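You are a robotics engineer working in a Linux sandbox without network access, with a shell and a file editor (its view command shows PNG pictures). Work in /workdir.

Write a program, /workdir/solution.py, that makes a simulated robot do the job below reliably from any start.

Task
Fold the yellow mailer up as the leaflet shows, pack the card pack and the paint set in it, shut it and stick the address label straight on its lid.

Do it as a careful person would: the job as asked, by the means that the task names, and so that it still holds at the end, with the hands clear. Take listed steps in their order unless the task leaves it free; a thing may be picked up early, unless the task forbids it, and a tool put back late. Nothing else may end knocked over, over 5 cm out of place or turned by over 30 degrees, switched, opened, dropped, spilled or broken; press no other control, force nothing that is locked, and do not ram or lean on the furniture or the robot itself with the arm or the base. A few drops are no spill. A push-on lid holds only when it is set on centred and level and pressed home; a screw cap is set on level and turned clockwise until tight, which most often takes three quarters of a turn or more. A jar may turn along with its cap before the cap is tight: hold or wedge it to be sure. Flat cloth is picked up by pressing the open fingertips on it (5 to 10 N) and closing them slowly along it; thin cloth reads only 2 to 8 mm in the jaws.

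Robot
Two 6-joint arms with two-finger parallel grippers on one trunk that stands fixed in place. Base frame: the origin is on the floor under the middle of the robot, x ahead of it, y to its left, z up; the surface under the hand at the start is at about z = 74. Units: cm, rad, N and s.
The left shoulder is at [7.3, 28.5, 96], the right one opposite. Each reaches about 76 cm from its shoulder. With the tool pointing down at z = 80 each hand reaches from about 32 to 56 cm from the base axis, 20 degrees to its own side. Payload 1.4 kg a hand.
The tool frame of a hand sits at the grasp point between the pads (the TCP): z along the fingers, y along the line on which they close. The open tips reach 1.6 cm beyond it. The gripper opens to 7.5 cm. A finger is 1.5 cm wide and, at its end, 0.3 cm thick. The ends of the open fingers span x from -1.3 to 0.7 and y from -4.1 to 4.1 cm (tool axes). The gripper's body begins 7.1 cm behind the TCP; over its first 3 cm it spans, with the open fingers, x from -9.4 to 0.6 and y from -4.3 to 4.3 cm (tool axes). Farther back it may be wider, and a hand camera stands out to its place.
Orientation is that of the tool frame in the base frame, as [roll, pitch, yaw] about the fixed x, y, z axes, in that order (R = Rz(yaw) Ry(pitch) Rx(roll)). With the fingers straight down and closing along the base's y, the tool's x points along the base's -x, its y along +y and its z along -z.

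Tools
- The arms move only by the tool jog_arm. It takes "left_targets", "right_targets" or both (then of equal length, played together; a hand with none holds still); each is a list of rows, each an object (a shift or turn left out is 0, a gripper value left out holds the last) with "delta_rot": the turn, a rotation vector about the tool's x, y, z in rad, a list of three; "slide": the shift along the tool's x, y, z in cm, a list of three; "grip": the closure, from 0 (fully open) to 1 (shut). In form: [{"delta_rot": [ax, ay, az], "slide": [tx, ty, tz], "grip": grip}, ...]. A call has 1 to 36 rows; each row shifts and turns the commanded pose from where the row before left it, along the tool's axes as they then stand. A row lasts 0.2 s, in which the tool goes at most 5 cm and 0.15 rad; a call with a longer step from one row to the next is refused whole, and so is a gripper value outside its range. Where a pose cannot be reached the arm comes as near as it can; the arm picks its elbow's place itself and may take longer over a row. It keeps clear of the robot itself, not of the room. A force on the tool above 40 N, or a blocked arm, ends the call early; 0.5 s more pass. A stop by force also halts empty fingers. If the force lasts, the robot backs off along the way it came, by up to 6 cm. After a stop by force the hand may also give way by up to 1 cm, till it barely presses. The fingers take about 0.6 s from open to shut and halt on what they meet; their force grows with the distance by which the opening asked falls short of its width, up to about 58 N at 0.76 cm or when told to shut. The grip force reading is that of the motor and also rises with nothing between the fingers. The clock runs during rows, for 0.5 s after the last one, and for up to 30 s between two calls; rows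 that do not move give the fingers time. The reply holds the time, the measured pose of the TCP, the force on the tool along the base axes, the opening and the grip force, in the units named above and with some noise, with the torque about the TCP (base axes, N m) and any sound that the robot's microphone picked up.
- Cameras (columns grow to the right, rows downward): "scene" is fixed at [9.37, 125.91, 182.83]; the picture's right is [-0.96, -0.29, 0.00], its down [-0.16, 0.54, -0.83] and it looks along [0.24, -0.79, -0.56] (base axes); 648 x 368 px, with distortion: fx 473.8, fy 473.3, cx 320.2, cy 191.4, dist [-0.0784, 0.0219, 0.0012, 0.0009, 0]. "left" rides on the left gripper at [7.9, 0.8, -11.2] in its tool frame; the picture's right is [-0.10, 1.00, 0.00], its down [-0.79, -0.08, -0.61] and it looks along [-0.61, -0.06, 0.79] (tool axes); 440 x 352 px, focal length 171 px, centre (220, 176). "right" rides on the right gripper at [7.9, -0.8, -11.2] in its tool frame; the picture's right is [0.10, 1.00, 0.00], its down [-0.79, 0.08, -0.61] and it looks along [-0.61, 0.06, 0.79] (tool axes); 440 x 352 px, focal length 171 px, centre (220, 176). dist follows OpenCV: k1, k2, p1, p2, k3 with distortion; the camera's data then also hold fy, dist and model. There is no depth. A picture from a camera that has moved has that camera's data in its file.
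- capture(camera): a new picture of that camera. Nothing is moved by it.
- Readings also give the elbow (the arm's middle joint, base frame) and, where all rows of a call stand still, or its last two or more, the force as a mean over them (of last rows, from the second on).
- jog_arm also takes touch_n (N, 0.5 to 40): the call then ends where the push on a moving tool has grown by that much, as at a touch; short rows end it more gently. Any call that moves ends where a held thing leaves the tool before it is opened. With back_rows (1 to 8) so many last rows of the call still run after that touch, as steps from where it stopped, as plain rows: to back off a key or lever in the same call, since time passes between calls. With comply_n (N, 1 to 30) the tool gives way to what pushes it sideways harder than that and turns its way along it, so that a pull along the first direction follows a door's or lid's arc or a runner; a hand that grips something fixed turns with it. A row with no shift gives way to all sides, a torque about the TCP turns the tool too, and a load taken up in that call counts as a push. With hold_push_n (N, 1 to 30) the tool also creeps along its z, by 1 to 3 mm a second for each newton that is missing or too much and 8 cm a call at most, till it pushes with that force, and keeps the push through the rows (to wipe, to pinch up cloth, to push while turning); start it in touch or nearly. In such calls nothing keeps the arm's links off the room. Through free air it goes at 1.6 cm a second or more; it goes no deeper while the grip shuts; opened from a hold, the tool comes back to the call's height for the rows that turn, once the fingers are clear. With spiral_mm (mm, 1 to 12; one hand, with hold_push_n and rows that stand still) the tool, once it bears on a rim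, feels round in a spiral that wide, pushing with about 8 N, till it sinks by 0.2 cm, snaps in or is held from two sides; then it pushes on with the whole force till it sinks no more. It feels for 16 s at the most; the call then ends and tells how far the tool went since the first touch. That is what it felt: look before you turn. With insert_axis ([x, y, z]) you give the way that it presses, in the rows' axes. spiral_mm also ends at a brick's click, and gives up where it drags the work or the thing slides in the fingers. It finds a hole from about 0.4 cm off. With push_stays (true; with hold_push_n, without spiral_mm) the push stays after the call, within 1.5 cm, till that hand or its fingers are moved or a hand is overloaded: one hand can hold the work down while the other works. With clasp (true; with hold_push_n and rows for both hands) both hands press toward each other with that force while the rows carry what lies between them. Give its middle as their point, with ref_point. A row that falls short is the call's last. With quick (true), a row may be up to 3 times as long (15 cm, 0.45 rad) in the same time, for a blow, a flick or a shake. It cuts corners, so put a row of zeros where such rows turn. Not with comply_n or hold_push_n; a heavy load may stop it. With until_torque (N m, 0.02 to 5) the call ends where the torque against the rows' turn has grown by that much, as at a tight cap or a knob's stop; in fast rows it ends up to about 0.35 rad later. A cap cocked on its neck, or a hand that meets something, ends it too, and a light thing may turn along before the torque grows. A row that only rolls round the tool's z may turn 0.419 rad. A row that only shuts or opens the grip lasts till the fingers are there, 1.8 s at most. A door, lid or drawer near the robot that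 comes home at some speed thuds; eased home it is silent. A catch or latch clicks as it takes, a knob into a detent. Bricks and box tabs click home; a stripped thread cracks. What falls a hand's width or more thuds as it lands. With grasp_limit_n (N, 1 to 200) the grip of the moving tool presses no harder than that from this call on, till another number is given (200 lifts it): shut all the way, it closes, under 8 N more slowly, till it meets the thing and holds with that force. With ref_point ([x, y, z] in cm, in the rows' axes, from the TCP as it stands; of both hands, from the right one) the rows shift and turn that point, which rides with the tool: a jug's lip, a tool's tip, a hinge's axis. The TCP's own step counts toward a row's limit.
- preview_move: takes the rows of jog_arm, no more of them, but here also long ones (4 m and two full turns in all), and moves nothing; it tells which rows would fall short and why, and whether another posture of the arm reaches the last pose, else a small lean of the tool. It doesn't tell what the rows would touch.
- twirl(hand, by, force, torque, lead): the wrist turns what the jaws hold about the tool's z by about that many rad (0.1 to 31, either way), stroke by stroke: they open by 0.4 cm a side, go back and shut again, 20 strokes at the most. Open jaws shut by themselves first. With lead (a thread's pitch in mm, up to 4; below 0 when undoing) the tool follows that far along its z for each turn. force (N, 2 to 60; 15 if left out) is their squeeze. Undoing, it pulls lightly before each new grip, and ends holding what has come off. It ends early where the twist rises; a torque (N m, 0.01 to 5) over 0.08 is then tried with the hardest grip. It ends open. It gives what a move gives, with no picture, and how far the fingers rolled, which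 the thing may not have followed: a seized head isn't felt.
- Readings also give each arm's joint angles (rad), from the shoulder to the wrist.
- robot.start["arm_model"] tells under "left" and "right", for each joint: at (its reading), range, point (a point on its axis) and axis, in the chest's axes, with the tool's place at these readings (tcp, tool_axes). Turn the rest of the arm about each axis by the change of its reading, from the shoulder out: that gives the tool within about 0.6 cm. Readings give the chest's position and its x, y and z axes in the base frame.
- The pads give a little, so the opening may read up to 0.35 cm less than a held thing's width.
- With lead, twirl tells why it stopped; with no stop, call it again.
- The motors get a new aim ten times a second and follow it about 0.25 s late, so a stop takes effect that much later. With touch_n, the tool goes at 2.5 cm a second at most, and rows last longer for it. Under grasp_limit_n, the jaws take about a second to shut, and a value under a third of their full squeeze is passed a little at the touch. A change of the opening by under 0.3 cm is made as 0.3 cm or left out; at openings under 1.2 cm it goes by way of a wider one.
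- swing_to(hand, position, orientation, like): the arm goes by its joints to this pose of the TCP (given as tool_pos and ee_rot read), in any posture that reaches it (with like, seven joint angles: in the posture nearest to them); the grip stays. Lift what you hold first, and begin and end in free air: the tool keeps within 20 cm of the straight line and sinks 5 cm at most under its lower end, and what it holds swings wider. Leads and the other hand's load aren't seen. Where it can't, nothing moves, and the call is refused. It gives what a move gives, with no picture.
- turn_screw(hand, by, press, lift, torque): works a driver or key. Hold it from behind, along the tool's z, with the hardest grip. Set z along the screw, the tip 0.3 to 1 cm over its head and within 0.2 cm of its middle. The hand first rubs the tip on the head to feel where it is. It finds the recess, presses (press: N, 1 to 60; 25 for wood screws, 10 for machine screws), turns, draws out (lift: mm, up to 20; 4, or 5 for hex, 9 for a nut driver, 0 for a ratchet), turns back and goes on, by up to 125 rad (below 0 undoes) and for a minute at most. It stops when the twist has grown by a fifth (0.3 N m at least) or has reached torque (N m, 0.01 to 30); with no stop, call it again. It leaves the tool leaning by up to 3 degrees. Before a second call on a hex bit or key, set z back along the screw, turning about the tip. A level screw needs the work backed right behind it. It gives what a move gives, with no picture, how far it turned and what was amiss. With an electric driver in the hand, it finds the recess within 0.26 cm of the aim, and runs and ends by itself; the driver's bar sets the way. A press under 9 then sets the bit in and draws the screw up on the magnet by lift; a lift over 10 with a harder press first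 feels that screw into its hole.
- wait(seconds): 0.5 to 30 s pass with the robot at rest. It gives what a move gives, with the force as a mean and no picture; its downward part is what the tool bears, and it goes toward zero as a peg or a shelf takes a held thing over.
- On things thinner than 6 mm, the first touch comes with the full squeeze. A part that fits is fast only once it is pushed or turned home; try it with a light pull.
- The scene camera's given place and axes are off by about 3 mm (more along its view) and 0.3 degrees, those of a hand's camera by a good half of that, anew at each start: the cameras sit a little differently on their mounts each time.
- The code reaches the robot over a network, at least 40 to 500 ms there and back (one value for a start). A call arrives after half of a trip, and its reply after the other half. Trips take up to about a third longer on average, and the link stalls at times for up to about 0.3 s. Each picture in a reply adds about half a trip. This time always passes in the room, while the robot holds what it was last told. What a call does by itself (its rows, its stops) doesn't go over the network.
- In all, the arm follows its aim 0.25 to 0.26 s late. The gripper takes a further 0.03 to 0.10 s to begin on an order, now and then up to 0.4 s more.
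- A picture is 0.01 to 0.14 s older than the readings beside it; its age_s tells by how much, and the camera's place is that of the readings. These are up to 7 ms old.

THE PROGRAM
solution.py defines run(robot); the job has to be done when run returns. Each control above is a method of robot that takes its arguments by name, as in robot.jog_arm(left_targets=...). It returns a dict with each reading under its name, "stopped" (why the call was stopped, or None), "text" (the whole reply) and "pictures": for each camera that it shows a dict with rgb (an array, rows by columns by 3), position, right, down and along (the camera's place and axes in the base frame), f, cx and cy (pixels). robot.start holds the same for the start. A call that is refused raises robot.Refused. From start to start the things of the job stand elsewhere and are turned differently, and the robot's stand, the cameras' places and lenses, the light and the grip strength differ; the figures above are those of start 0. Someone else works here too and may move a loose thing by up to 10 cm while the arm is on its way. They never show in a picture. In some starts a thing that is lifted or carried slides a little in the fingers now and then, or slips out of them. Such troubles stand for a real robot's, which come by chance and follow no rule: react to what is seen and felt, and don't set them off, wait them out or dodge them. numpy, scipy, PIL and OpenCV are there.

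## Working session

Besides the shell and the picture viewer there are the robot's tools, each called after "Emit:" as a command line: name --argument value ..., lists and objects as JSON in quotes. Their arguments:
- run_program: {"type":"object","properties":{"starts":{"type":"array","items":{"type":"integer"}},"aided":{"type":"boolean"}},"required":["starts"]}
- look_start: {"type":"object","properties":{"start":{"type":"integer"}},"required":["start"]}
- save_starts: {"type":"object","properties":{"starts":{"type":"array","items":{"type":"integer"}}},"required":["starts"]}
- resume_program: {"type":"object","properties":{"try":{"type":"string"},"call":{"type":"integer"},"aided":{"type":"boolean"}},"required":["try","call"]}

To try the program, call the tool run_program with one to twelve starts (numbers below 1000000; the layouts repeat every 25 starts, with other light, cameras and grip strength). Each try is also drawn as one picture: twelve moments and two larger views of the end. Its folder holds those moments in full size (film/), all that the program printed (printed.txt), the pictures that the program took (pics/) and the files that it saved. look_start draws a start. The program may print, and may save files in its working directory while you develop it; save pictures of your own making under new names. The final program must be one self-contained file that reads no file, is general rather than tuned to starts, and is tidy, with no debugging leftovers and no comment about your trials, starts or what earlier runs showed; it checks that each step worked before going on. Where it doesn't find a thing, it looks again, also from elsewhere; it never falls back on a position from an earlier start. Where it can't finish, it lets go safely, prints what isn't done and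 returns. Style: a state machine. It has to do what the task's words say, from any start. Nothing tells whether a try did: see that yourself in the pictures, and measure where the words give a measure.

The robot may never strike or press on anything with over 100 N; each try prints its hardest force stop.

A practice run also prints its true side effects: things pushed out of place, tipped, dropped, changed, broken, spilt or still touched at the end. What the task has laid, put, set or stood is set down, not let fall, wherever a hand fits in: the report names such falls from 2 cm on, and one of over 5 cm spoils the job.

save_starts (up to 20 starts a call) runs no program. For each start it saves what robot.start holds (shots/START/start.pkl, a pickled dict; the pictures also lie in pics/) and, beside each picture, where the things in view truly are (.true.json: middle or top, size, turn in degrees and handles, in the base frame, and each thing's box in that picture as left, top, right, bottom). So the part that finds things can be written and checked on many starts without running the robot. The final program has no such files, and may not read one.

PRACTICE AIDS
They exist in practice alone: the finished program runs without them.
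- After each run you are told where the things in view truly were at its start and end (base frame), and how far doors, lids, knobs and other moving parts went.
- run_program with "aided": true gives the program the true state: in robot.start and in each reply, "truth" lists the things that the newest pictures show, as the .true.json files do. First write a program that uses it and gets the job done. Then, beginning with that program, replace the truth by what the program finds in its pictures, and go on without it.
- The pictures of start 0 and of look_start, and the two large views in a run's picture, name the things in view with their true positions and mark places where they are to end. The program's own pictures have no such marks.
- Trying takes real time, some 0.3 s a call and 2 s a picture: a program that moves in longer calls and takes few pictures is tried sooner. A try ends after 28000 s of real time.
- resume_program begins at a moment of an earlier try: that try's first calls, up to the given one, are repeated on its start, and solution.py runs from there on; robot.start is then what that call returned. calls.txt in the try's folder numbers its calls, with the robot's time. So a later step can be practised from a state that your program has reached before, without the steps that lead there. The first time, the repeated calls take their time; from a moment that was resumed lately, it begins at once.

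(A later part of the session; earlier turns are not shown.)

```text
truly, parts that move: yellow mailer left front ear turns from 90 (shut) to 0 (open) degrees: 0 at the start, -21.5 to 160.5 on the way, 89.5 at the end; yellow mailer left inner wall turns from 90 (shut) to 0 (open) degrees: -0 at the start, -0.2 to 134 on the way, 88.8 at the end; yellow mailer left wall top turns from 90 (shut) to 0 (open) degrees: -0 at the start, -2.2 to 93.3 on the way, 90.5 at the end; yellow mailer left outer wall turns from 90 (shut) to 0 (open) degrees: -0 at the start, -0.3 to 103.9 on the way, 89.6 at the end; yellow mailer front wall turns from 90 (shut) to 0 (open) degrees: 0 at the start, 0 to 144.4 on the way, 89.3 at the end; yellow mailer left back ear turns from 90 (shut) to 0 (open) degrees: 0 at the start, 0 to 170.5 on the way, 89.5 at the end; yellow mailer back wall turns from 90 (shut) to 0 (open) degrees: -0 at the start, -0.8 to 92.4 on the way, 91.1 at the end; yellow mailer left lid wing turns from 90 (shut) to 0 (open) degrees: 0 at the start, 0 to 172 on the way, 94.7 at the end
END None

start 123: the program ran to its end; ended at 1101 s after 699 calls; force stops 0; side effects: none; picture: runs/079_start123/film.png
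truly, at the start (base frame, cm): yellow mailer middle [27.9, -4.4, 74.1], turned -97.0 degrees; card pack middle [35.9, -39.3, 76.0], turned 155.0 degrees; yellow mailer inside top [28.3, -4.5, 74.3], turned -97.0 degrees; paint set middle [31.0, -48.1, 76.0], turned 148.0 degrees; address label middle [41.7, 22.4, 81.5], turned -59.0 degrees; yellow mailer right inner wall middle [25.6, -23.4, 74.1], turned to 0.0 degrees (shut 90.0, open 0.0); yellow mailer front wall middle [19.0, -3.4, 74.1], turned to -0.0 degrees (shut 90.0, open 0.0); yellow mailer right wall top middle [26.0, -20.1, 74.1], turned to 0.0 degrees (shut 90.0, open 0.0); yellow mailer left outer wall middle [29.3, 7.9, 74.1], turned to -0.0 degrees (shut 90.0, open 0.0); yellow mailer left front ear middle [20.5, 8.2, 74.1], turned to -0.0 degrees (shut 90.0, open 0.0); yellow mailer back wall middle [36.8, -5.5, 74.1], turned to -0.0 degrees (shut 90.0, open 0.0); yellow mailer right outer wall middle [26.4, -16.7, 74.1], turned to -0.0 degrees (shut 90.0, open 0.0); yellow mailer left wall top middle [29.7, 11.3, 74.1], turned to 0.0 degrees (shut 90.0, open 0.0); yellow mailer left back ear middle [38.0, 6.1, 74.1], turned to 0.0 degrees (shut 90.0, open 0.0); yellow mailer right back ear middle [35.2, -17.0, 74.1], turned to 0.0 degrees (shut 90.0, open 0.0); small goods board middle [33.5, -43.7, 74.5], turned 151.0 degrees
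truly, at the end (base frame, cm): address label middle [41.2, -7.9, 80.2], turned -86.0 degrees; yellow mailer right wall top middle [42.1, -17.3, 80.3], turned to 86.6 degrees (shut 90.0, open 0.0); yellow mailer right outer wall middle [42.1, -17.6, 77.2], turned to 89.6 degrees (shut 90.0, open 0.0); label feeder middle [45.0, 24.3, 77.7], turned -59.0 degrees; yellow mailer right inner wall middle [42.1, -16.9, 77.3], turned to 92.7 degrees (shut 90.0, open 0.0); folded painting t-shirt middle [37.0, 46.5, 77.1], turned -89.0 degrees; small goods board middle [33.5, -43.7, 74.5], turned 151.0 degrees; folded painting t-shirt middle [38.0, 46.9, 75.0], turned -91.0 degrees; yellow mailer front wall middle [35.7, -8.6, 77.2], turned to 89.3 degrees (shut 90.0, open 0.0); yellow mailer lid middle [41.6, -8.3, 80.0], turned to 91.2 degrees (shut 90.0, open 0.0); yellow mailer left wall top middle [41.1, 0.7, 80.2], turned to 92.0 degrees (shut 90.0, open 0.0); yellow mailer left lid wing middle [41.2, -0.1, 77.8], turned to 89.0 degrees (shut 90.0, open 0.0); yellow mailer left inner wall middle [41.1, 0.3, 77.2], turned to 87.3 degrees (shut 90.0, open 0.0); yellow mailer left outer wall middle [41.1, 1.0, 77.2], turned to 89.6 degrees (shut 90.0, open 0.0); blue ringed brush middle [57.0, -51.2, 76.1], turned -90.0 degrees; red ringed brush middle [57.0, -54.4, 76.1], turned -90.0 degrees
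truly, parts that move: yellow mailer right inner wall turns from 90 (shut) to 0 (open) degrees: 0 at the start, 0 to 139.1 on the way, 92.7 at the end; yellow mailer front wall turns from 90 (shut) to 0 (open) degrees: -0 at the start, -0 to 144.2 on the way, 89.3 at the end; yellow mailer right wall top turns from 90 (shut) to 0 (open) degrees: 0 at the start, -2.2 to 89.6 on the way, 86.6 at the end; yellow mailer left outer wall turns from 90 (shut) to 0 (open) degrees: -0 at the start, -0.2 to 102.6 on the way, 89.6 at the end; yellow mailer left front ear turns from 90 (shut) to 0 (open) degrees: -0 at the start, -20.8 to 165.7 on the way, 89.5 at the end; yellow mailer back wall turns from 90 (shut) to 0 (open) degrees: -0 at the start, -0.2 to 92.4 on the way, 91.1 at the end; yellow mailer right outer wall turns from 90 (shut) to 0 (open) degrees: -0 at the start, -0.1 to 90.6 on the way, 89.6 at the end; yellow mailer left wall top turns from 90 (shut) to 0 (open) degrees: 0 at the start, -2.2 to 94.2 on the way, 92 at the end
END None

start 124: the program ran to its end; ended at 1161 s after 692 calls; force stops 0; side effects: none; picture: runs/079_start124/film.png
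truly, at the start (base frame, cm): yellow mailer middle [40.6, 3.6, 74.1], turned -108.0 degrees; card pack middle [39.2, -36.8, 76.0], turned 10.0 degrees; yellow mailer inside top [41.0, 3.4, 74.3], turned -108.0 degrees; paint set middle [38.1, -26.8, 76.0], turned 3.0 degrees; address label middle [48.6, 37.5, 81.5], turned -98.0 degrees; yellow mailer right inner wall middle [34.7, -14.6, 74.1], turned to 0.0 degrees (shut 90.0, open 0.0); yellow mailer left front ear middle [35.8, 17.3, 74.1], turned to -0.0 degrees (shut 90.0, open 0.0); yellow mailer front wall middle [32.1, 6.3, 74.1], turned to 0.0 degrees (shut 90.0, open 0.0); yellow mailer right wall top middle [35.7, -11.5, 74.1], turned to 0.0 degrees (shut 90.0, open 0.0); yellow mailer right outer wall middle [36.8, -8.2, 74.1], turned to -0.0 degrees (shut 90.0, open 0.0); small goods board middle [38.7, -31.8, 74.5], turned 6.0 degrees; yellow mailer left outer wall middle [44.4, 15.3, 74.1], turned to -0.0 degrees (shut 90.0, open 0.0); yellow mailer right back ear middle [45.4, -10.2, 74.1], turned to 0.0 degrees (shut 90.0, open 0.0); yellow mailer left wall top middle [45.5, 18.6, 74.1], turned to 0.0 degrees (shut 90.0, open 0.0); yellow mailer right front ear middle [28.6, -4.8, 74.1], turned to -0.0 degrees (shut 90.0, open 0.0); yellow mailer left inner wall middle [46.5, 21.7, 74.1], turned to 0.0 degrees (shut 90.0, open 0.0)
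truly, at the end (base frame, cm): address label middle [47.8, 2.3, 80.2], turned -87.0 degrees; small goods board middle [38.7, -31.8, 74.5], turned 6.0 degrees; label feeder middle [52.4, 37.0, 77.7], turned -97.0 degrees; yellow mailer left wall top middle [46.8, 11.2, 80.3], turned to 81.6 degrees (shut 90.0, open 0.0); yellow mailer left outer wall middle [46.8, 11.5, 77.2], turned to 89.6 degrees (shut 90.0, open 0.0); yellow mailer left inner wall middle [46.9, 10.8, 77.3], turned to 97.7 degrees (shut 90.0, open 0.0); yellow mailer right wall top middle [47.9, -6.8, 80.3], turned to 85.5 degrees (shut 90.0, open 0.0); yellow mailer right outer wall middle [47.9, -7.2, 77.2], turned to 89.6 degrees (shut 90.0, open 0.0); yellow mailer right inner wall middle [47.9, -6.5, 77.3], turned to 93.8 degrees (shut 90.0, open 0.0); yellow mailer front wall middle [41.5, 1.8, 77.2], turned to 89.3 degrees (shut 90.0, open 0.0); folded painting t-shirt middle [47.0, 56.5, 77.1], turned -89.0 degrees; yellow mailer lid middle [47.4, 2.2, 80.0], turned to 91.0 degrees (shut 90.0, open 0.0); folded painting t-shirt middle [48.0, 56.9, 75.0], turned -91.0 degrees; blue ringed brush middle [67.0, -41.2, 76.1], turned -90.0 degrees; red ringed brush middle [67.0, -44.3, 76.1], turned -90.0 degrees; yellow ringed brush middle [67.0, -47.4, 76.1], turned -90.0 degrees
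truly, parts that move: yellow mailer right inner wall turns from 90 (shut) to 0 (open) degrees: 0 at the start, -5.4 to 136.8 on the way, 93.8 at the end; yellow mailer left front ear turns from 90 (shut) to 0 (open) degrees: -0 at the start, -27.9 to 172 on the way, 89.6 at the end; yellow mailer front wall turns from 90 (shut) to 0 (open) degrees: 0 at the start, 0 to 147.1 on the way, 89.3 at the end; yellow mailer right wall top turns from 90 (shut) to 0 (open) degrees: 0 at the start, -2.4 to 90.7 on the way, 85.5 at the end; yellow mailer right outer wall turns from 90 (shut) to 0 (open) degrees: -0 at the start, -0.2 to 102.1 on the way, 89.6 at the end; yellow mailer left outer wall turns from 90 (shut) to 0 (open) degrees: -0 at the start, -0.1 to 90.6 on the way, 89.6 at the end; yellow mailer right back ear turns from 90 (shut) to 0 (open) degrees: 0 at the start, 0 to 165.1 on the way, 89.5 at the end; yellow mailer left wall top turns from 90 (shut) to 0 (open) degrees: 0 at the start, -2 to 89.5 on the way, 81.6 at the end
END None

start 125: the program ran to its end; ended at 1267 s after 806 calls; force stops 1, the hardest at 40 N; side effects: none; picture: runs/079_start125/film.png
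truly, at the start (base frame, cm): yellow mailer middle [45.9, -10.2, 74.1], turned -168.0 degrees; card pack middle [36.8, -51.2, 76.0], turned -77.0 degrees; yellow mailer inside top [46.0, -10.5, 74.3], turned -168.0 degrees; paint set middle [46.7, -49.7, 76.0], turned -84.0 degrees; address label middle [38.2, 21.8, 81.5], turned -115.0 degrees; yellow mailer right front ear middle [32.7, -4.0, 74.1], turned to -0.0 degrees (shut 90.0, open 0.0); yellow mailer right wall top middle [30.5, -13.5, 74.1], turned to -0.0 degrees (shut 90.0, open 0.0); yellow mailer right outer wall middle [33.8, -12.8, 74.1], turned to -0.0 degrees (shut 90.0, open 0.0); yellow mailer right inner wall middle [27.2, -14.2, 74.1], turned to -0.0 degrees (shut 90.0, open 0.0); yellow mailer front wall middle [44.1, -1.4, 74.1], turned to 0.0 degrees (shut 90.0, open 0.0); label feeder middle [41.6, 20.1, 77.7], turned -115.0 degrees; yellow mailer right lid wing middle [39.5, -29.8, 74.1], turned to 0.0 degrees (shut 90.0, open 0.0); yellow mailer right back ear middle [36.4, -21.2, 74.1], turned to 0.0 degrees (shut 90.0, open 0.0); yellow mailer left front ear middle [55.4, 0.9, 74.1], turned to -0.0 degrees (shut 90.0, open 0.0); yellow mailer back wall middle [47.8, -18.9, 74.1], turned to -0.0 degrees (shut 90.0, open 0.0); yellow mailer lid middle [49.7, -27.5, 74.1], turned to -0.0 degrees (shut 90.0, open 0.0)
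truly, at the end (base frame, cm): address label middle [44.5, -6.6, 80.3], turned -95.0 degrees; label feeder middle [41.6, 20.1, 77.7], turned -115.0 degrees; yellow mailer right wall top middle [42.3, -16.1, 80.3], turned to 79.5 degrees (shut 90.0, open 0.0); yellow mailer right outer wall middle [42.2, -16.4, 77.2], turned to 89.6 degrees (shut 90.0, open 0.0); yellow mailer right inner wall middle [42.3, -15.7, 77.4], turned to 99.7 degrees (shut 90.0, open 0.0); folded painting t-shirt middle [47.0, 41.5, 77.1], turned -89.0 degrees; folded painting t-shirt middle [48.0, 41.9, 75.0], turned -91.0 degrees; yellow mailer lid middle [43.1, -7.1, 80.0], turned to 91.0 degrees (shut 90.0, open 0.0); yellow mailer front wall middle [37.2, -6.6, 77.2], turned to 89.2 degrees (shut 90.0, open 0.0); small goods board middle [41.8, -50.4, 74.5], turned -81.0 degrees; yellow mailer left wall top middle [44.0, 1.9, 80.2], turned to 91.4 degrees (shut 90.0, open 0.0); yellow mailer left outer wall middle [44.0, 2.2, 77.2], turned to 89.6 degrees (shut 90.0, open 0.0); yellow mailer left inner wall middle [43.9, 1.5, 77.2], turned to 87.9 degrees (shut 90.0, open 0.0); yellow mailer left lid wing middle [43.9, 0.9, 77.8], turned to 94.2 degrees (shut 90.0, open 0.0)
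truly, parts that move: yellow mailer right front ear turns from 90 (shut) to 0 (open) degrees: -0 at the start, -21.3 to 172 on the way, 89.5 at the end; yellow mailer right wall top turns from 90 (shut) to 0 (open) degrees: -0 at the start, -2.2 to 89.3 on the way, 79.5 at the end; yellow mailer right outer wall turns from 90 (shut) to 0 (open) degrees: -0 at the start, -0.2 to 90.6 on the way, 89.6 at the end; yellow mailer right inner wall turns from 90 (shut) to 0 (open) degrees: -0 at the start, -0 to 139.9 on the way, 99.7 at the end; yellow mailer front wall turns from 90 (shut) to 0 (open) degrees: 0 at the start, 0 to 144.3 on the way, 89.2 at the end; yellow mailer right lid wing turns from 90 (shut) to 0 (open) degrees: 0 at the start, -3.1 to 172 on the way, 91 at the end; yellow mailer right back ear turns from 90 (shut) to 0 (open) degrees: 0 at the start, 0 to 166 on the way, 89.5 at the end; yellow mailer left front ear turns from 90 (shut) to 0 (open) degrees: -0 at the start, -21.3 to 163.9 on the way, 89.5 at the end
END None

start 126: the program ran to its end; ended at 1157 s after 616 calls; force stops 0; side effects: none; picture: runs/079_start126/film.png
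truly, at the start (base frame, cm): yellow mailer middle [36.7, 1.4, 74.1], turned -88.0 degrees; card pack middle [44.5, -31.8, 76.0], turned -172.0 degrees; yellow mailer inside top [37.1, 1.4, 74.3], turned -88.0 degrees; paint set middle [45.1, -41.8, 76.0], turned -179.0 degrees; address label middle [42.7, 30.3, 81.5], turned -73.0 degrees; yellow mailer right inner wall middle [37.2, -17.7, 74.1], turned to 0.0 degrees (shut 90.0, open 0.0); yellow mailer right wall top middle [37.1, -14.3, 74.1], turned to 0.0 degrees (shut 90.0, open 0.0); yellow mailer right outer wall middle [37.1, -11.0, 74.1], turned to -0.0 degrees (shut 90.0, open 0.0); small goods board middle [44.8, -36.8, 74.5], turned -176.0 degrees; yellow mailer right back ear middle [45.8, -9.9, 74.1], turned to 0.0 degrees (shut 90.0, open 0.0); yellow mailer right front ear middle [28.2, -10.4, 74.1], turned to -0.0 degrees (shut 90.0, open 0.0); yellow mailer left front ear middle [27.6, 12.8, 74.1], turned to -0.0 degrees (shut 90.0, open 0.0); yellow mailer front wall middle [27.8, 1.2, 74.1], turned to 0.0 degrees (shut 90.0, open 0.0); yellow mailer left outer wall middle [36.4, 13.8, 74.1], turned to -0.0 degrees (shut 90.0, open 0.0); yellow mailer left wall top middle [36.3, 17.2, 74.1], turned to 0.0 degrees (shut 90.0, open 0.0); yellow mailer right lid wing middle [54.8, -8.5, 74.1], turned to 0.0 degrees (shut 90.0, open 0.0)
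truly, at the end (base frame, cm): address label middle [45.0, 1.6, 80.2], turned -87.0 degrees; label feeder middle [46.3, 31.5, 77.7], turned -73.0 degrees; small goods board middle [44.8, -36.8, 74.5], turned -176.0 degrees; yellow mailer left wall top middle [44.6, 10.4, 80.3], turned to 88.6 degrees (shut 90.0, open 0.0); folded painting t-shirt middle [42.0, 51.5, 77.1], turned -89.0 degrees; yellow mailer right wall top middle [45.5, -7.6, 80.3], turned to 79.2 degrees (shut 90.0, open 0.0); yellow mailer left outer wall middle [44.6, 10.7, 77.2], turned to 89.5 degrees (shut 90.0, open 0.0); yellow mailer left inner wall middle [44.6, 10.0, 77.3], turned to 90.7 degrees (shut 90.0, open 0.0); yellow mailer right outer wall middle [45.5, -8.0, 77.2], turned to 89.6 degrees (shut 90.0, open 0.0); folded painting t-shirt middle [43.0, 51.9, 75.0], turned -91.0 degrees; yellow mailer right inner wall middle [45.5, -7.3, 77.4], turned to 100.0 degrees (shut 90.0, open 0.0); yellow mailer front wall middle [39.1, 1.1, 77.2], turned to 89.3 degrees (shut 90.0, open 0.0); yellow mailer lid middle [45.1, 1.4, 80.0], turned to 91.1 degrees (shut 90.0, open 0.0); blue ringed brush middle [62.0, -46.2, 76.1], turned -90.0 degrees; red ringed brush middle [62.0, -49.3, 76.1], turned -90.0 degrees; yellow ringed brush middle [62.0, -52.4, 76.1], turned -90.0 degrees
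truly, parts that move: yellow mailer right inner wall turns from 90 (shut) to 0 (open) degrees: 0 at the start, 0 to 139 on the way, 100 at the end; yellow mailer right wall top turns from 90 (shut) to 0 (open) degrees: 0 at the start, -2.2 to 88.9 on the way, 79.2 at the end; yellow mailer right outer wall turns from 90 (shut) to 0 (open) degrees: -0 at the start, -0.1 to 90.6 on the way, 89.6 at the end; yellow mailer right back ear turns from 90 (shut) to 0 (open) degrees: 0 at the start, 0 to 172 on the way, 89.5 at the end; yellow mailer right front ear turns from 90 (shut) to 0 (open) degrees: -0 at the start, -28.6 to 171.4 on the way, 89.5 at the end; yellow mailer left front ear turns from 90 (shut) to 0 (open) degrees: -0 at the start, -28.6 to 160.6 on the way, 89.5 at the end; yellow mailer front wall turns from 90 (shut) to 0 (open) degrees: 0 at the start, 0 to 147.3 on the way, 89.3 at the end; yellow mailer left outer wall turns from 90 (shut) to 0 (open) degrees: -0 at the start, -0.2 to 100.6 on the way, 89.5 at the end
END None

start 127: the program ran to its end; ended at 1115 s after 674 calls; force stops 0; side effects: none; picture: runs/079_start127/film.png
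truly, at the start (base frame, cm): yellow mailer middle [48.1, -11.2, 74.2], turned -112.0 degrees; card pack middle [39.3, -39.4, 76.0], turned -136.0 degrees; yellow mailer inside top [48.5, -11.4, 74.3], turned -112.0 degrees; paint set middle [45.8, -47.0, 76.0], turned -143.0 degrees; address label middle [44.7, 23.5, 81.5], turned -79.0 degrees; yellow mailer right inner wall middle [40.8, -28.9, 74.1], turned to -0.0 degrees (shut 90.0, open 0.0); yellow mailer right front ear middle [35.5, -18.6, 74.2], turned to -0.0 degrees (shut 90.0, open 0.0); yellow mailer right wall top middle [42.1, -25.8, 74.2], turned to -0.0 degrees (shut 90.0, open 0.0); yellow mailer right outer wall middle [43.4, -22.7, 74.2], turned to 0.0 degrees (shut 90.0, open 0.0); small goods board middle [42.6, -43.2, 74.6], turned -140.0 degrees; yellow mailer front wall middle [39.8, -7.9, 74.2], turned to -0.0 degrees (shut 90.0, open 0.0); yellow mailer left front ear middle [44.3, 2.8, 74.2], turned to -0.0 degrees (shut 90.0, open 0.0); yellow mailer right back ear middle [51.8, -25.3, 74.1], turned to 0.0 degrees (shut 90.0, open 0.0); yellow mailer left outer wall middle [52.8, 0.2, 74.2], turned to -0.0 degrees (shut 90.0, open 0.0); yellow mailer left wall top middle [54.1, 3.4, 74.2], turned to -0.0 degrees (shut 90.0, open 0.0); yellow mailer left inner wall middle [55.4, 6.4, 74.2], turned to -0.0 degrees (shut 90.0, open 0.0)
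truly, at the end (base frame, cm): address label middle [43.7, -5.8, 80.2], turned -88.0 degrees; yellow mailer right wall top middle [44.2, -15.0, 80.3], turned to 80.5 degrees (shut 90.0, open 0.0); label feeder middle [48.4, 24.3, 77.7], turned -79.0 degrees; yellow mailer right outer wall middle [44.3, -15.4, 77.2], turned to 89.6 degrees (shut 90.0, open 0.0); yellow mailer right inner wall middle [44.2, -14.7, 77.4], turned to 98.7 degrees (shut 90.0, open 0.0); small goods board middle [44.1, -43.0, 74.5], turned -148.0 degrees; folded painting t-shirt middle [47.0, 46.5, 77.1], turned -89.0 degrees; yellow mailer front wall middle [38.0, -6.2, 77.2], turned to 89.3 degrees (shut 90.0, open 0.0); yellow mailer lid middle [44.0, -6.0, 80.0], turned to 91.2 degrees (shut 90.0, open 0.0); folded painting t-shirt middle [48.0, 46.9, 75.0], turned -91.0 degrees; yellow mailer left wall top middle [43.7, 3.0, 80.2], turned to 92.3 degrees (shut 90.0, open 0.0); yellow mailer left outer wall middle [43.6, 3.3, 77.2], turned to 89.6 degrees (shut 90.0, open 0.0); yellow mailer left inner wall middle [43.7, 2.6, 77.2], turned to 87.0 degrees (shut 90.0, open 0.0); yellow mailer left lid wing middle [43.7, 2.2, 77.8], turned to 89.0 degrees (shut 90.0, open 0.0)
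truly, parts that move: yellow mailer right inner wall turns from 90 (shut) to 0 (open) degrees: -0 at the start, -0.1 to 139.4 on the way, 98.7 at the end; yellow mailer right front ear turns from 90 (shut) to 0 (open) degrees: -0 at the start, -21.5 to 170 on the way, 89.5 at the end; yellow mailer right wall top turns from 90 (shut) to 0 (open) degrees: -0 at the start, -2.3 to 90 on the way, 80.5 at the end; yellow mailer right outer wall turns from 90 (shut) to 0 (open) degrees: 0 at the start, -0.3 to 90.6 on the way, 89.6 at the end; yellow mailer front wall turns from 90 (shut) to 0 (open) degrees: -0 at the start, -0 to 144.4 on the way, 89.3 at the end; yellow mailer left front ear turns from 90 (shut) to 0 (open) degrees: -0 at the start, -21.5 to 158.3 on the way, 89.5 at the end; yellow mailer right back ear turns from 90 (shut) to 0 (open) degrees: 0 at the start, 0 to 167.4 on the way, 89.5 at the end; yellow mailer left outer wall turns from 90 (shut) to 0 (open) degrees: -0 at the start, -0.2 to 102.2 on the way, 89.6 at the end
END None

start 128: the program ran to its end; ended at 1239 s after 753 calls; force stops 1, the hardest at 40 N; side effects: none; picture: runs/079_start128/film.png
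truly, at the start (base frame, cm): yellow mailer middle [36.5, -7.1, 74.1], turned -32.0 degrees; card pack middle [33.6, -36.0, 76.0], turned -171.0 degrees; yellow mailer inside top [36.7, -6.8, 74.3], turned -32.0 degrees; paint set middle [34.4, -45.9, 76.0], turned -178.0 degrees; address label middle [35.0, 31.7, 81.5], turned -122.0 degrees; label feeder middle [38.2, 29.6, 77.7], turned -122.0 degrees; folded painting t-shirt middle [37.0, 51.5, 77.1], turned -89.0 degrees; yellow mailer front wall middle [31.8, -14.7, 74.1], turned to 0.0 degrees (shut 90.0, open 0.0); yellow mailer right front ear middle [41.8, -20.7, 74.1], turned to -0.0 degrees (shut 90.0, open 0.0); small goods board middle [34.0, -41.0, 74.5], turned -175.0 degrees; yellow mailer left front ear middle [22.0, -8.5, 74.1], turned to -0.0 degrees (shut 90.0, open 0.0); yellow mailer left lid wing middle [37.0, 13.6, 74.1], turned to 0.0 degrees (shut 90.0, open 0.0); yellow mailer right outer wall middle [47.1, -13.6, 74.1], turned to -0.0 degrees (shut 90.0, open 0.0); yellow mailer right wall top middle [49.9, -15.4, 74.1], turned to 0.0 degrees (shut 90.0, open 0.0); yellow mailer right inner wall middle [52.8, -17.1, 74.1], turned to 0.0 degrees (shut 90.0, open 0.0); yellow mailer left outer wall middle [26.0, -0.6, 74.1], turned to -0.0 degrees (shut 90.0, open 0.0)
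truly, at the end (base frame, cm): address label middle [41.5, 0.0, 80.2], turned -100.0 degrees; label feeder middle [38.2, 29.6, 77.7], turned -122.0 degrees; small goods board middle [34.0, -41.0, 74.5], turned -175.0 degrees; yellow mailer right wall top middle [40.5, -9.0, 80.3], turned to 87.0 degrees (shut 90.0, open 0.0); folded painting t-shirt middle [37.0, 51.5, 77.1], turned -89.0 degrees; yellow mailer right outer wall middle [40.5, -9.3, 77.2], turned to 89.6 degrees (shut 90.0, open 0.0); yellow mailer right inner wall middle [40.6, -8.6, 77.3], turned to 92.3 degrees (shut 90.0, open 0.0); yellow mailer left wall top middle [43.7, 8.8, 80.3], turned to 89.4 degrees (shut 90.0, open 0.0); folded painting t-shirt middle [38.0, 51.9, 75.0], turned -91.0 degrees; yellow mailer left outer wall middle [43.8, 9.1, 77.2], turned to 89.5 degrees (shut 90.0, open 0.0); yellow mailer left inner wall middle [43.7, 8.4, 77.3], turned to 89.9 degrees (shut 90.0, open 0.0); yellow mailer lid middle [42.2, -0.1, 80.0], turned to 91.1 degrees (shut 90.0, open 0.0); yellow mailer front wall middle [36.3, 1.0, 77.2], turned to 89.2 degrees (shut 90.0, open 0.0); blue ringed brush middle [57.0, -46.2, 76.1], turned -90.0 degrees; red ringed brush middle [57.0, -49.3, 76.1], turned -90.0 degrees; yellow ringed brush middle [57.0, -52.4, 76.1], turned -90.0 degrees
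truly, parts that move: yellow mailer front wall turns from 90 (shut) to 0 (open) degrees: 0 at the start, 0 to 145.8 on the way, 89.2 at the end; yellow mailer right front ear turns from 90 (shut) to 0 (open) degrees: -0 at the start, -25.3 to 172 on the way, 89.5 at the end; yellow mailer left front ear turns from 90 (shut) to 0 (open) degrees: -0 at the start, -25.3 to 160 on the way, 89.5 at the end; yellow mailer left lid wing turns from 90 (shut) to 0 (open) degrees: 0 at the start, 0 to 164 on the way, 90 at the end; yellow mailer right outer wall turns from 90 (shut) to 0 (open) degrees: -0 at the start, -1.4 to 90.6 on the way, 89.6 at the end; yellow mailer right wall top turns from 90 (shut) to 0 (open) degrees: 0 at the start, -4.8 to 90.7 on the way, 87 at the end; yellow mailer right inner wall turns from 90 (shut) to 0 (open) degrees: 0 at the start, 0 to 139.9 on the way, 92.3 at the end; yellow mailer left outer wall turns from 90 (shut) to 0 (open) degrees: -0 at the start, -0.1 to 102.4 on the way, 89.5 at the end
END None

start 129: the program ran to its end; ended at 1538 s after 983 calls; force stops 0; side effects: none; picture: runs/079_start129/film.png
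truly, at the start (base frame, cm): yellow mailer middle [36.9, -1.1, 74.1], turned -111.0 degrees; card pack middle [43.5, -38.3, 76.0], turned 16.0 degrees; yellow mailer inside top [37.3, -1.2, 74.3], turned -111.0 degrees; paint set middle [41.5, -28.5, 76.0], turned 9.0 degrees; address label middle [46.3, 36.0, 81.5], turned -122.0 degrees; yellow mailer right inner wall middle [30.0, -18.9, 74.1], turned to 0.0 degrees (shut 90.0, open 0.0); yellow mailer right wall top middle [31.2, -15.8, 74.1], turned to 0.0 degrees (shut 90.0, open 0.0); yellow mailer left front ear middle [32.8, 12.9, 74.1], turned to -0.0 degrees (shut 90.0, open 0.0); yellow mailer right outer wall middle [32.4, -12.7, 74.1], turned to -0.0 degrees (shut 90.0, open 0.0); yellow mailer right back ear middle [41.0, -15.1, 74.1], turned to 0.0 degrees (shut 90.0, open 0.0); yellow mailer left outer wall middle [41.4, 10.5, 74.1], turned to -0.0 degrees (shut 90.0, open 0.0); yellow mailer front wall middle [28.6, 2.1, 74.1], turned to 0.0 degrees (shut 90.0, open 0.0); small goods board middle [42.5, -33.4, 74.5], turned 12.0 degrees; yellow mailer left wall top middle [42.6, 13.6, 74.1], turned to 0.0 degrees (shut 90.0, open 0.0); yellow mailer right front ear middle [24.5, -8.8, 74.1], turned to -0.0 degrees (shut 90.0, open 0.0); yellow mailer left inner wall middle [43.8, 16.7, 74.1], turned to 0.0 degrees (shut 90.0, open 0.0)
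truly, at the end (base frame, cm): address label middle [42.2, -1.7, 80.2], turned -101.0 degrees; small goods board middle [42.5, -33.5, 74.5], turned 12.0 degrees; label feeder middle [49.5, 34.0, 77.7], turned -122.0 degrees; yellow mailer right wall top middle [40.9, -10.9, 80.3], turned to 83.4 degrees (shut 90.0, open 0.0); yellow mailer right outer wall middle [40.8, -11.3, 77.2], turned to 89.6 degrees (shut 90.0, open 0.0); yellow mailer right inner wall middle [41.0, -10.6, 77.3], turned to 95.8 degrees (shut 90.0, open 0.0); yellow mailer left wall top middle [44.7, 6.7, 80.3], turned to 79.1 degrees (shut 90.0, open 0.0); yellow mailer left outer wall middle [44.8, 7.0, 77.2], turned to 89.6 degrees (shut 90.0, open 0.0); yellow mailer left inner wall middle [44.7, 6.3, 77.4], turned to 100.1 degrees (shut 90.0, open 0.0); folded painting t-shirt middle [42.0, 56.5, 77.1], turned -89.0 degrees; yellow mailer lid middle [42.9, -2.1, 80.0], turned to 91.2 degrees (shut 90.0, open 0.0); yellow mailer front wall middle [37.0, -0.9, 77.2], turned to 89.3 degrees (shut 90.0, open 0.0); folded painting t-shirt middle [43.0, 56.9, 75.0], turned -91.0 degrees; blue ringed brush middle [62.0, -41.2, 76.1], turned -90.0 degrees; red ringed brush middle [62.0, -44.3, 76.1], turned -90.0 degrees; yellow ringed brush middle [62.0, -47.4, 76.1], turned -90.0 degrees
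truly, parts that move: yellow mailer right inner wall turns from 90 (shut) to 0 (open) degrees: 0 at the start, 0 to 129 on the way, 95.8 at the end; yellow mailer right wall top turns from 90 (shut) to 0 (open) degrees: 0 at the start, -2.6 to 85.5 on the way, 83.4 at the end; yellow mailer left front ear turns from 90 (shut) to 0 (open) degrees: -0 at the start, -27.9 to 162.4 on the way, 89.5 at the end; yellow mailer right outer wall turns from 90 (shut) to 0 (open) degrees: -0 at the start, -0.1 to 103.7 on the way, 89.6 at the end; yellow mailer right back ear turns from 90 (shut) to 0 (open) degrees: 0 at the start, 0 to 159.2 on the way, 89.5 at the end; yellow mailer left outer wall turns from 90 (shut) to 0 (open) degrees: -0 at the start, -0.2 to 90.6 on the way, 89.6 at the end; yellow mailer front wall turns from 90 (shut) to 0 (open) degrees: 0 at the start, 0 to 147.2 on the way, 89.3 at the end; yellow mailer left wall top turns from 90 (shut) to 0 (open) degrees: 0 at the start, -2 to 88.5 on the way, 79.1 at the end
END None

start 130: the program ran to its end; ended at 1259 s after 802 calls; force stops 0; side effects: none; picture: runs/079_start130/film.png
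truly, at the start (base frame, cm): yellow mailer middle [43.7, -10.3, 74.1], turned -114.0 degrees; card pack middle [47.5, -42.8, 76.0], turned -72.0 degrees; yellow mailer inside top [44.1, -10.4, 74.3], turned -114.0 degrees; paint set middle [57.3, -40.4, 76.0], turned -79.0 degrees; address label middle [48.3, 19.3, 81.5], turned -87.0 degrees; yellow mailer front wall middle [35.6, -6.6, 74.1], turned to 0.0 degrees (shut 90.0, open 0.0); yellow mailer left front ear middle [40.4, 3.9, 74.1], turned to -0.0 degrees (shut 90.0, open 0.0); yellow mailer right front ear middle [30.9, -17.3, 74.1], turned to -0.0 degrees (shut 90.0, open 0.0); yellow mailer left outer wall middle [48.8, 1.0, 74.1], turned to -0.0 degrees (shut 90.0, open 0.0); yellow mailer left wall top middle [50.2, 4.1, 74.1], turned to 0.0 degrees (shut 90.0, open 0.0); yellow mailer left inner wall middle [51.5, 7.2, 74.1], turned to 0.0 degrees (shut 90.0, open 0.0); yellow mailer right outer wall middle [38.6, -21.6, 74.1], turned to -0.0 degrees (shut 90.0, open 0.0); label feeder middle [52.1, 19.5, 77.7], turned -87.0 degrees; yellow mailer right wall top middle [37.2, -24.7, 74.1], turned to 0.0 degrees (shut 90.0, open 0.0); yellow mailer back wall middle [51.9, -13.9, 74.1], turned to -0.0 degrees (shut 90.0, open 0.0); yellow mailer left back ear middle [56.5, -3.3, 74.1], turned to 0.0 degrees (shut 90.0, open 0.0)
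truly, at the end (base frame, cm): address label middle [42.5, -5.0, 80.2], turned -95.0 degrees; yellow mailer right wall top middle [41.3, -13.9, 80.3], turned to 80.0 degrees (shut 90.0, open 0.0); folded painting t-shirt middle [47.0, 41.5, 77.1], turned -89.0 degrees; yellow mailer right outer wall middle [41.3, -14.2, 77.2], turned to 89.6 degrees (shut 90.0, open 0.0); yellow mailer right inner wall middle [41.3, -13.5, 77.4], turned to 99.3 degrees (shut 90.0, open 0.0); folded painting t-shirt middle [48.0, 41.9, 75.0], turned -91.0 degrees; label feeder middle [52.1, 19.5, 77.7], turned -87.0 degrees; yellow mailer left wall top middle [42.9, 4.1, 80.2], turned to 92.3 degrees (shut 90.0, open 0.0); small goods board middle [52.4, -41.6, 74.5], turned -76.0 degrees; yellow mailer lid middle [42.2, -4.9, 80.0], turned to 91.1 degrees (shut 90.0, open 0.0); yellow mailer front wall middle [36.2, -4.3, 77.2], turned to 89.3 degrees (shut 90.0, open 0.0); yellow mailer left outer wall middle [43.0, 4.4, 77.2], turned to 89.6 degrees (shut 90.0, open 0.0); yellow mailer left inner wall middle [42.9, 3.7, 77.2], turned to 87.0 degrees (shut 90.0, open 0.0)
truly, parts that move: yellow mailer front wall turns from 90 (shut) to 0 (open) degrees: 0 at the start, 0 to 142.7 on the way, 89.3 at the end; yellow mailer left front ear turns from 90 (shut) to 0 (open) degrees: -0 at the start, -17 to 155.6 on the way, 89.5 at the end; yellow mailer right front ear turns from 90 (shut) to 0 (open) degrees: -0 at the start, -17 to 171.5 on the way, 89.5 at the end; yellow mailer left outer wall turns from 90 (shut) to 0 (open) degrees: -0 at the start, -0.2 to 101.1 on the way, 89.6 at the end; yellow mailer left wall top turns from 90 (shut) to 0 (open) degrees: 0 at the start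, -2 to 94 on the way, 92.3 at the end; yellow mailer left inner wall turns from 90 (shut) to 0 (open) degrees: 0 at the start, -4.4 to 137.8 on the way, 87 at the end; yellow mailer right outer wall turns from 90 (shut) to 0 (open) degrees: -0 at the start, -0.2 to 90.6 on the way, 89.6 at the end; yellow mailer right wall top turns from 90 (shut) to 0 (open) degrees: 0 at the start, -2.3 to 89.9 on the way, 80 at the end
END None

start 131: the program ran to its end; ended at 1227 s after 780 calls; force stops 0; side effects: none; picture: runs/079_start131/film.png
truly, at the start (base frame, cm): yellow mailer middle [39.2, -15.2, 74.2], turned -58.0 degrees; card pack middle [56.7, -36.1, 76.1], turned 108.0 degrees; yellow mailer inside top [39.5, -15.0, 74.3], turned -58.0 degrees; paint set middle [46.9, -38.5, 76.1], turned 101.0 degrees; address label middle [40.2, 25.4, 81.5], turned -115.0 degrees; yellow mailer left inner wall middle [29.1, 1.1, 74.2], turned to -0.0 degrees (shut 90.0, open 0.0); yellow mailer left wall top middle [30.9, -1.7, 74.2], turned to -0.0 degrees (shut 90.0, open 0.0); yellow mailer right front ear middle [37.8, -29.7, 74.1], turned to -0.0 degrees (shut 90.0, open 0.0); yellow mailer left outer wall middle [32.7, -4.6, 74.2], turned to -0.0 degrees (shut 90.0, open 0.0); yellow mailer front wall middle [31.6, -19.9, 74.1], turned to 0.0 degrees (shut 90.0, open 0.0); yellow mailer left front ear middle [25.6, -9.9, 74.1], turned to -0.0 degrees (shut 90.0, open 0.0); yellow mailer left back ear middle [40.6, -0.6, 74.2], turned to 0.0 degrees (shut 90.0, open 0.0); yellow mailer right outer wall middle [45.7, -25.7, 74.2], turned to 0.0 degrees (shut 90.0, open 0.0); yellow mailer right wall top middle [47.5, -28.6, 74.2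], turned to -0.0 degrees (shut 90.0, open 0.0); yellow mailer right inner wall middle [49.3, -31.4, 74.1], turned to -0.0 degrees (shut 90.0, open 0.0); yellow mailer left lid wing middle [48.9, 3.1, 74.2], turned to -0.0 degrees (shut 90.0, open 0.0)
truly, at the end (base frame, cm): address label middle [42.4, -3.7, 80.2], turned -92.0 degrees; label feeder middle [43.6, 23.8, 77.7], turned -115.0 degrees; yellow mailer right wall top middle [41.8, -12.2, 80.3], turned to 81.4 degrees (shut 90.0, open 0.0); folded painting t-shirt middle [42.0, 46.5, 77.1], turned -89.0 degrees; yellow mailer right outer wall middle [41.8, -12.5, 77.2], turned to 89.6 degrees (shut 90.0, open 0.0); yellow mailer right inner wall middle [41.8, -11.8, 77.4], turned to 97.9 degrees (shut 90.0, open 0.0); folded painting t-shirt middle [43.0, 46.9, 75.0], turned -91.0 degrees; small goods board middle [50.8, -38.1, 74.5], turned 110.0 degrees; yellow mailer left wall top middle [42.8, 5.9, 80.3], turned to 89.5 degrees (shut 90.0, open 0.0); yellow mailer left outer wall middle [42.8, 6.2, 77.2], turned to 89.5 degrees (shut 90.0, open 0.0); yellow mailer left inner wall middle [42.7, 5.5, 77.3], turned to 89.8 degrees (shut 90.0, open 0.0); yellow mailer lid middle [42.3, -3.2, 80.0], turned to 91.2 degrees (shut 90.0, open 0.0); yellow mailer front wall middle [36.4, -2.8, 77.2], turned to 89.3 degrees (shut 90.0, open 0.0); blue ringed brush middle [62.0, -51.2, 76.1], turned -90.0 degrees; red ringed brush middle [62.0, -54.4, 76.1], turned -90.0 degrees
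truly, parts that move: yellow mailer left inner wall turns from 90 (shut) to 0 (open) degrees: -0 at the start, -6.3 to 137.7 on the way, 89.8 at the end; yellow mailer left wall top turns from 90 (shut) to 0 (open) degrees: -0 at the start, -2.3 to 91.5 on the way, 89.5 at the end; yellow mailer right front ear turns from 90 (shut) to 0 (open) degrees: -0 at the start, -13.5 to 164.8 on the way, 89.5 at the end; yellow mailer left outer wall turns from 90 (shut) to 0 (open) degrees: -0 at the start, -0.2 to 103.4 on the way, 89.5 at the end; yellow mailer front wall turns from 90 (shut) to 0 (open) degrees: 0 at the start, 0 to 141.3 on the way, 89.3 at the end; yellow mailer left front ear turns from 90 (shut) to 0 (open) degrees: -0 at the start, -13.5 to 159.7 on the way, 89.5 at the end; yellow mailer left back ear turns from 90 (shut) to 0 (open) degrees: 0 at the start, 0 to 163.4 on the way, 89.5 at the end; yellow mailer right outer wall turns from 90 (shut) to 0 (open) degrees: 0 at the start, -3.5 to 90.5 on the way, 89.6 at the end
END None
```

```bash
cd /workdir; ls runs | tail -15; grep "Could not" runs/079_*/out.txt | cut -c1-170 | head -70
```

```text
078_start117
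078_start118
078_start119
079_start120
079_start121
079_start122
079_start123
079_start124
079_start125
079_start126
079_start127
079_start128
079_start129
079_start130
079_start131
runs/079_start122/out.txt:Could not crease the front wall: stopped in row 6 (right hand): the force on the tool passed its limit at 40 N (the readings are from after the 
runs/079_start122/out.txt:Could not pack the card pack: the card pack is not where it was.
runs/079_start125/out.txt:Could not crease the left inner wall: the flap is not between the fingers.
runs/079_start125/out.txt:Could not stick the label on: the label is not on the lid.
runs/079_start125/out.txt:Could not stick the label on: the label is not where it was.
runs/079_start125/out.txt:Could not press the label down: stopped in row 6 (right hand): the force on the tool passed its limit at 40 N (the readings are from after the s
runs/079_start128/out.txt:Could not make room to crease: the flap is not between the fingers.
runs/079_start128/out.txt:Could not make room to crease: the flap is not between the fingers.
runs/079_start129/out.txt:Could not roll the first side wall over: stopped in row 2 (right hand): the held thing left the tool; the commanded pose is now the measured one
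runs/079_start129/out.txt:Could not roll the first side wall over: stopped in row 4 (right hand): the held thing left the tool; the commanded pose is now the measured one
runs/079_start129/out.txt:Could not roll the first side wall over: the mailer has moved.
runs/079_start129/out.txt:Could not roll the first side wall over: stopped in row 1 (right hand): the held thing left the tool; the commanded pose is now the measured one
runs/079_start130/out.txt:Could not raise the back wall: no room to pinch a flap.
runs/079_start130/out.txt:Could not pack the paint set: something has been moved.
runs/079_start131/out.txt:Could not make room to crease: a flap does not come off the table.
runs/079_start131/out.txt:Could not crease the left inner wall: stopped in row 2 (right hand): the held thing left the tool; the commanded pose is now the measured one.
```

```bash
cd /workdir; wc -l src/*.py; cat dev/mk; diff -rq src dev/src_bak12
```

```text
   338 src/a_geo.py
   320 src/b_arm.py
   399 src/c_see.py
   115 src/c_spot.py
   246 src/c_watch.py
   533 src/d_fold.py
   153 src/e_pack.py
   107 src/f_label.py
   444 src/g_job.py
  2655 total
#!/bin/bash
# mk [extra files]: aided build; mk final: the plain program
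cd /workdir
if [ "$1" = final ]; then cat src/[a-g]_*.py > solution.py; else cat src/[a-g]_*.py dev/h.py dev/hj.py "$@" > solution.py; fi
python3 -c "import ast;ast.parse(open('solution.py').read())"
```

```bash
cd /workdir; cat src/f_label.py; grep -n "CK.*label\|Could not" runs/079_start125/out.txt | cut -c1-200
```

```text
# ---------------------------------------------------------------- the label

STRIP = SIZES['label'][1] / 3
CREEP = 0.35    # how far a label slides ahead while it is rolled down


def sloping(deg):
    return vec(0, cosd(deg), -sind(deg))


class Labeller(Packer):
    """Peels the label off its feeder and sticks it on the lid."""

    label_way = None

    def label_spot(self):
        return self.mailer.place @ pose(None, (0, 0, LID_TOP))

    def on_label(self, stance, laid):
        """Tool pose in the frame of a label that is held by its near end and `laid` (0 to 1) from its far end on."""
        pitch, slant, facing = stance
        hang = pitch + 7
        bend = 1.5 * STRIP * Y - STRIP * (sloping(hang * (1 - laid) ** 2) + sloping(hang * (1 - laid ** 2)))
        R = aim(sloping(pitch), facing * X) @ turn(Y, slant)
        return tip_at(R, bend - (1.8 * cosd(pitch) + 0.5 * abs(sind(slant))) * sloping(pitch) + 0.3 * R[:, 0])

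    def plan_peel(self):
        """A pinch on the label's free end, as flat as the arm can make it both at the feeder and at the box."""
        ways = []
        for hand, stance in product(self.hands.values(), product((38, 46, 54, 62), (0, 20, -20, 35, -35), (1, -1))):
            here, spot = self.things['label'] @ self.on_label(stance, 1), self.label_spot()
            keys = [(back_off(here, 5), 6.5), (here, 6.5), (shifted(here, 9 * Z), 0),
                    (shifted(spot @ self.on_label(stance, 0), 3 * Z), 0), (spot @ self.on_label(stance, 1), 2.5),
                    (spot @ shifted(self.on_label(stance, 1), (0, -4, 0.3)), 2.5)]
            ways.append(Way(hand, [key + (self.mailer,) for key in keys], stance, stance[0] / 40 + abs(stance[1]) / 40))
        return self.choose(ways, ['feeder', 'lid', 'tuck', 'front'], 'take the label')

    def peel(self, way):
        """Lift the label's free end with the lower finger, pinch it and roll it up off the feeder."""
        hand, stance = way.hand, way.settings
        self.approach('label', way)
        label = self.things['label']
        M = label @ self.on_label(stance, 1)
        self.move(hand, back_off(M, 2))
        self.settle(hand)
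        under = 2 * (3.6 + apply(inv(label) @ M, TIP * Z)[1]) / sind(stance[0])
        self.move(hand, M, Target(shifted(M, -0.6 * Z), under), shifted(M, 0.4 * Z), Target(M, 0.8), speed=0.5, loose=True)
        self.jaws(hand, 0, grasp_limit_n=30)
        self.clench(hand)
        self.move(hand, *(label @ self.on_label(stance, t) for t in (0.8, 0.6, 0.3, 0)), speed=0.6)
        self.move(hand, shifted(hand.target.pose, 4 * Z))
        self.take_up('label', hand, self.on_label(stance, 0), [(-2, 3.4, 1), (2, 3.4, 1)])
        self.label_way = way

    def lay(self):
        """Touch the label's far end on the lid and roll the rest down.

        The lower finger sticks to the glue, so the other hand pins the label while that finger is drawn out."""
        hand, stance = self.label_way.hand, self.label_way.settings
        helper = self.other(hand)
        self.park(helper)
        self.travel(hand, shifted(self.label_spot() @ self.on_label(stance, 0), 3 * Z))
        self.look()
        path = [self.label_spot() @ shifted(self.on_label(stance, t), -CREEP * Y) for t in np.linspace(0, 1, 5)]
        self.move(hand, shifted(path[0], Z))
        self.settle(hand)
        self.move(hand, *path, speed=0.4)
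        self.hand_over(hand, self.label_spot())
        with suppress(Trouble):
            (above, *_), (M, *_) = self.plan_pin(helper).keys
            self.travel(helper, above, 0)
            self.move(helper, shifted(M, 0.7 * Z), speed=1.5)
            self.hold(helper, M)
        M, back = shifted(path[-1], 0.3 * Z), -4 * self.mailer.place[:3, 1]
        self.move(hand, Target(M, 2.2), speed=0.5, loose=True)
        self.move(hand, shifted(M, back), shifted(M, back + 4 * Z), speed=0.6, loose=True)
        self.lift_off(helper)

    def plan_pin(self, hand):
        """Shut fingers on the label's far half, clear of the hand at its near end."""
        ways = []
        for x, y, inward, ahead, roll in product((0, 2), (3, 1), (0.2, 0.5, 0.8), (-0.3, 0, 0.3), ROLLS):
            R = aim(vec(inward * hand.side, ahead, -1), turn(Z, roll) @ -Y)
            M = self.label_spot() @ tip_at(R, (-x * hand.side, y, 0.1))
            keys = [(shifted(M, 5 * Z), 0, self.mailer), (M, 0, self.mailer)]
            ways.append(Way(hand, keys, R, np.hypot(ahead, inward - 0.3) + 0.1 * (x - y + 3)))
        return self.choose(ways, ['lid', 'tuck', 'front', 'back'], 'pin the label', self.other(hand).balls())

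    def plan_rub(self):
        ways = []
        for hand, ahead, inward, facing in product(self.hands.values(), (0, 0.2), (0, 0.2, 0.4), (1, -1)):
            R = aim(vec(0, ahead, -1), -Y) if facing > 0 else aim(vec(inward * hand.side, ahead, -1), hand.side * X)
            keys = [(self.label_spot() @ tip_at(R, (0, y, z)), 4.4, self.mailer) for y, z in ((3, 4), (3, 0), (-3, 0))]
            ways.append(Way(hand, keys, R, ahead + inward + (facing < 0)))
        return self.choose(ways, ['lid', 'tuck', 'front', 'back'], 'press the label on')

    def rub(self, way):
        """Press the label on all over with the fingertips."""
        hand = way.hand
        self.arrive(way)
        for opening, y in product((0.8, 4.4), (3.4, 1.1, -1.1, -3.4)):
            M = self.label_spot() @ tip_at(way.settings, (0, y, 0))
            self.move(hand, Target(shifted(M, 1.2 * Z), opening), M, *[pressing(M, opening, -10 * Z)] * 3, M,
                      shifted(M, 1.2 * Z), speed=1.2)
        self.move(hand, shifted(M, 7 * Z))
200:Could not crease the left inner wall: the flap is not between the fingers.
655:== CK 705 stick the label on t=1093 Rfe=90 Rr=80 Ro=90 Ri=100 fr=89 Rw=91 Rbe=90 Lfe=90 ba=91 li=91 tu=88 Lo=90 Lr=92 Li=88 Lbe=90 Lw=94
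690:Could not stick the label on: the label is not on the lid.
694:== CK 742 stick the label on t=1152 Rfe=90 Rr=80 Ro=90 Ri=100 fr=89 Rw=91 Rbe=90 Lfe=90 ba=91 li=91 tu=88 Lo=90 Lr=92 Li=88 Lbe=90 Lw=94
699:Could not stick the label on: the label is not where it was.
706:== CK 750 stick the label on t=1165 Rfe=90 Rr=80 Ro=90 Ri=100 fr=89 Rw=91 Rbe=90 Lfe=90 ba=91 li=91 tu=88 Lo=90 Lr=92 Li=88 Lbe=90 Lw=94
736:== CK 779 press the label down t=1210 Rfe=90 Rr=80 Ro=90 Ri=100 fr=89 Rw=91 Rbe=90 Lfe=90 ba=91 li=91 tu=88 Lo=90 Lr=92 Li=88 Lbe=90 Lw=94
744:Could not press the label down: stopped in row 6 (right hand): the force on the tool passed its limit at 40 N (the readings are from after the stop); the commanded pose is now the measured one.
750:== CK 791 press the label down t=1234 Rfe=90 Rr=80 Ro=90 Ri=100 fr=89 Rw=91 Rbe=90 Lfe=90 ba=91 li=91 tu=88 Lo=90 Lr=92 Li=88 Lbe=90 Lw=94
```

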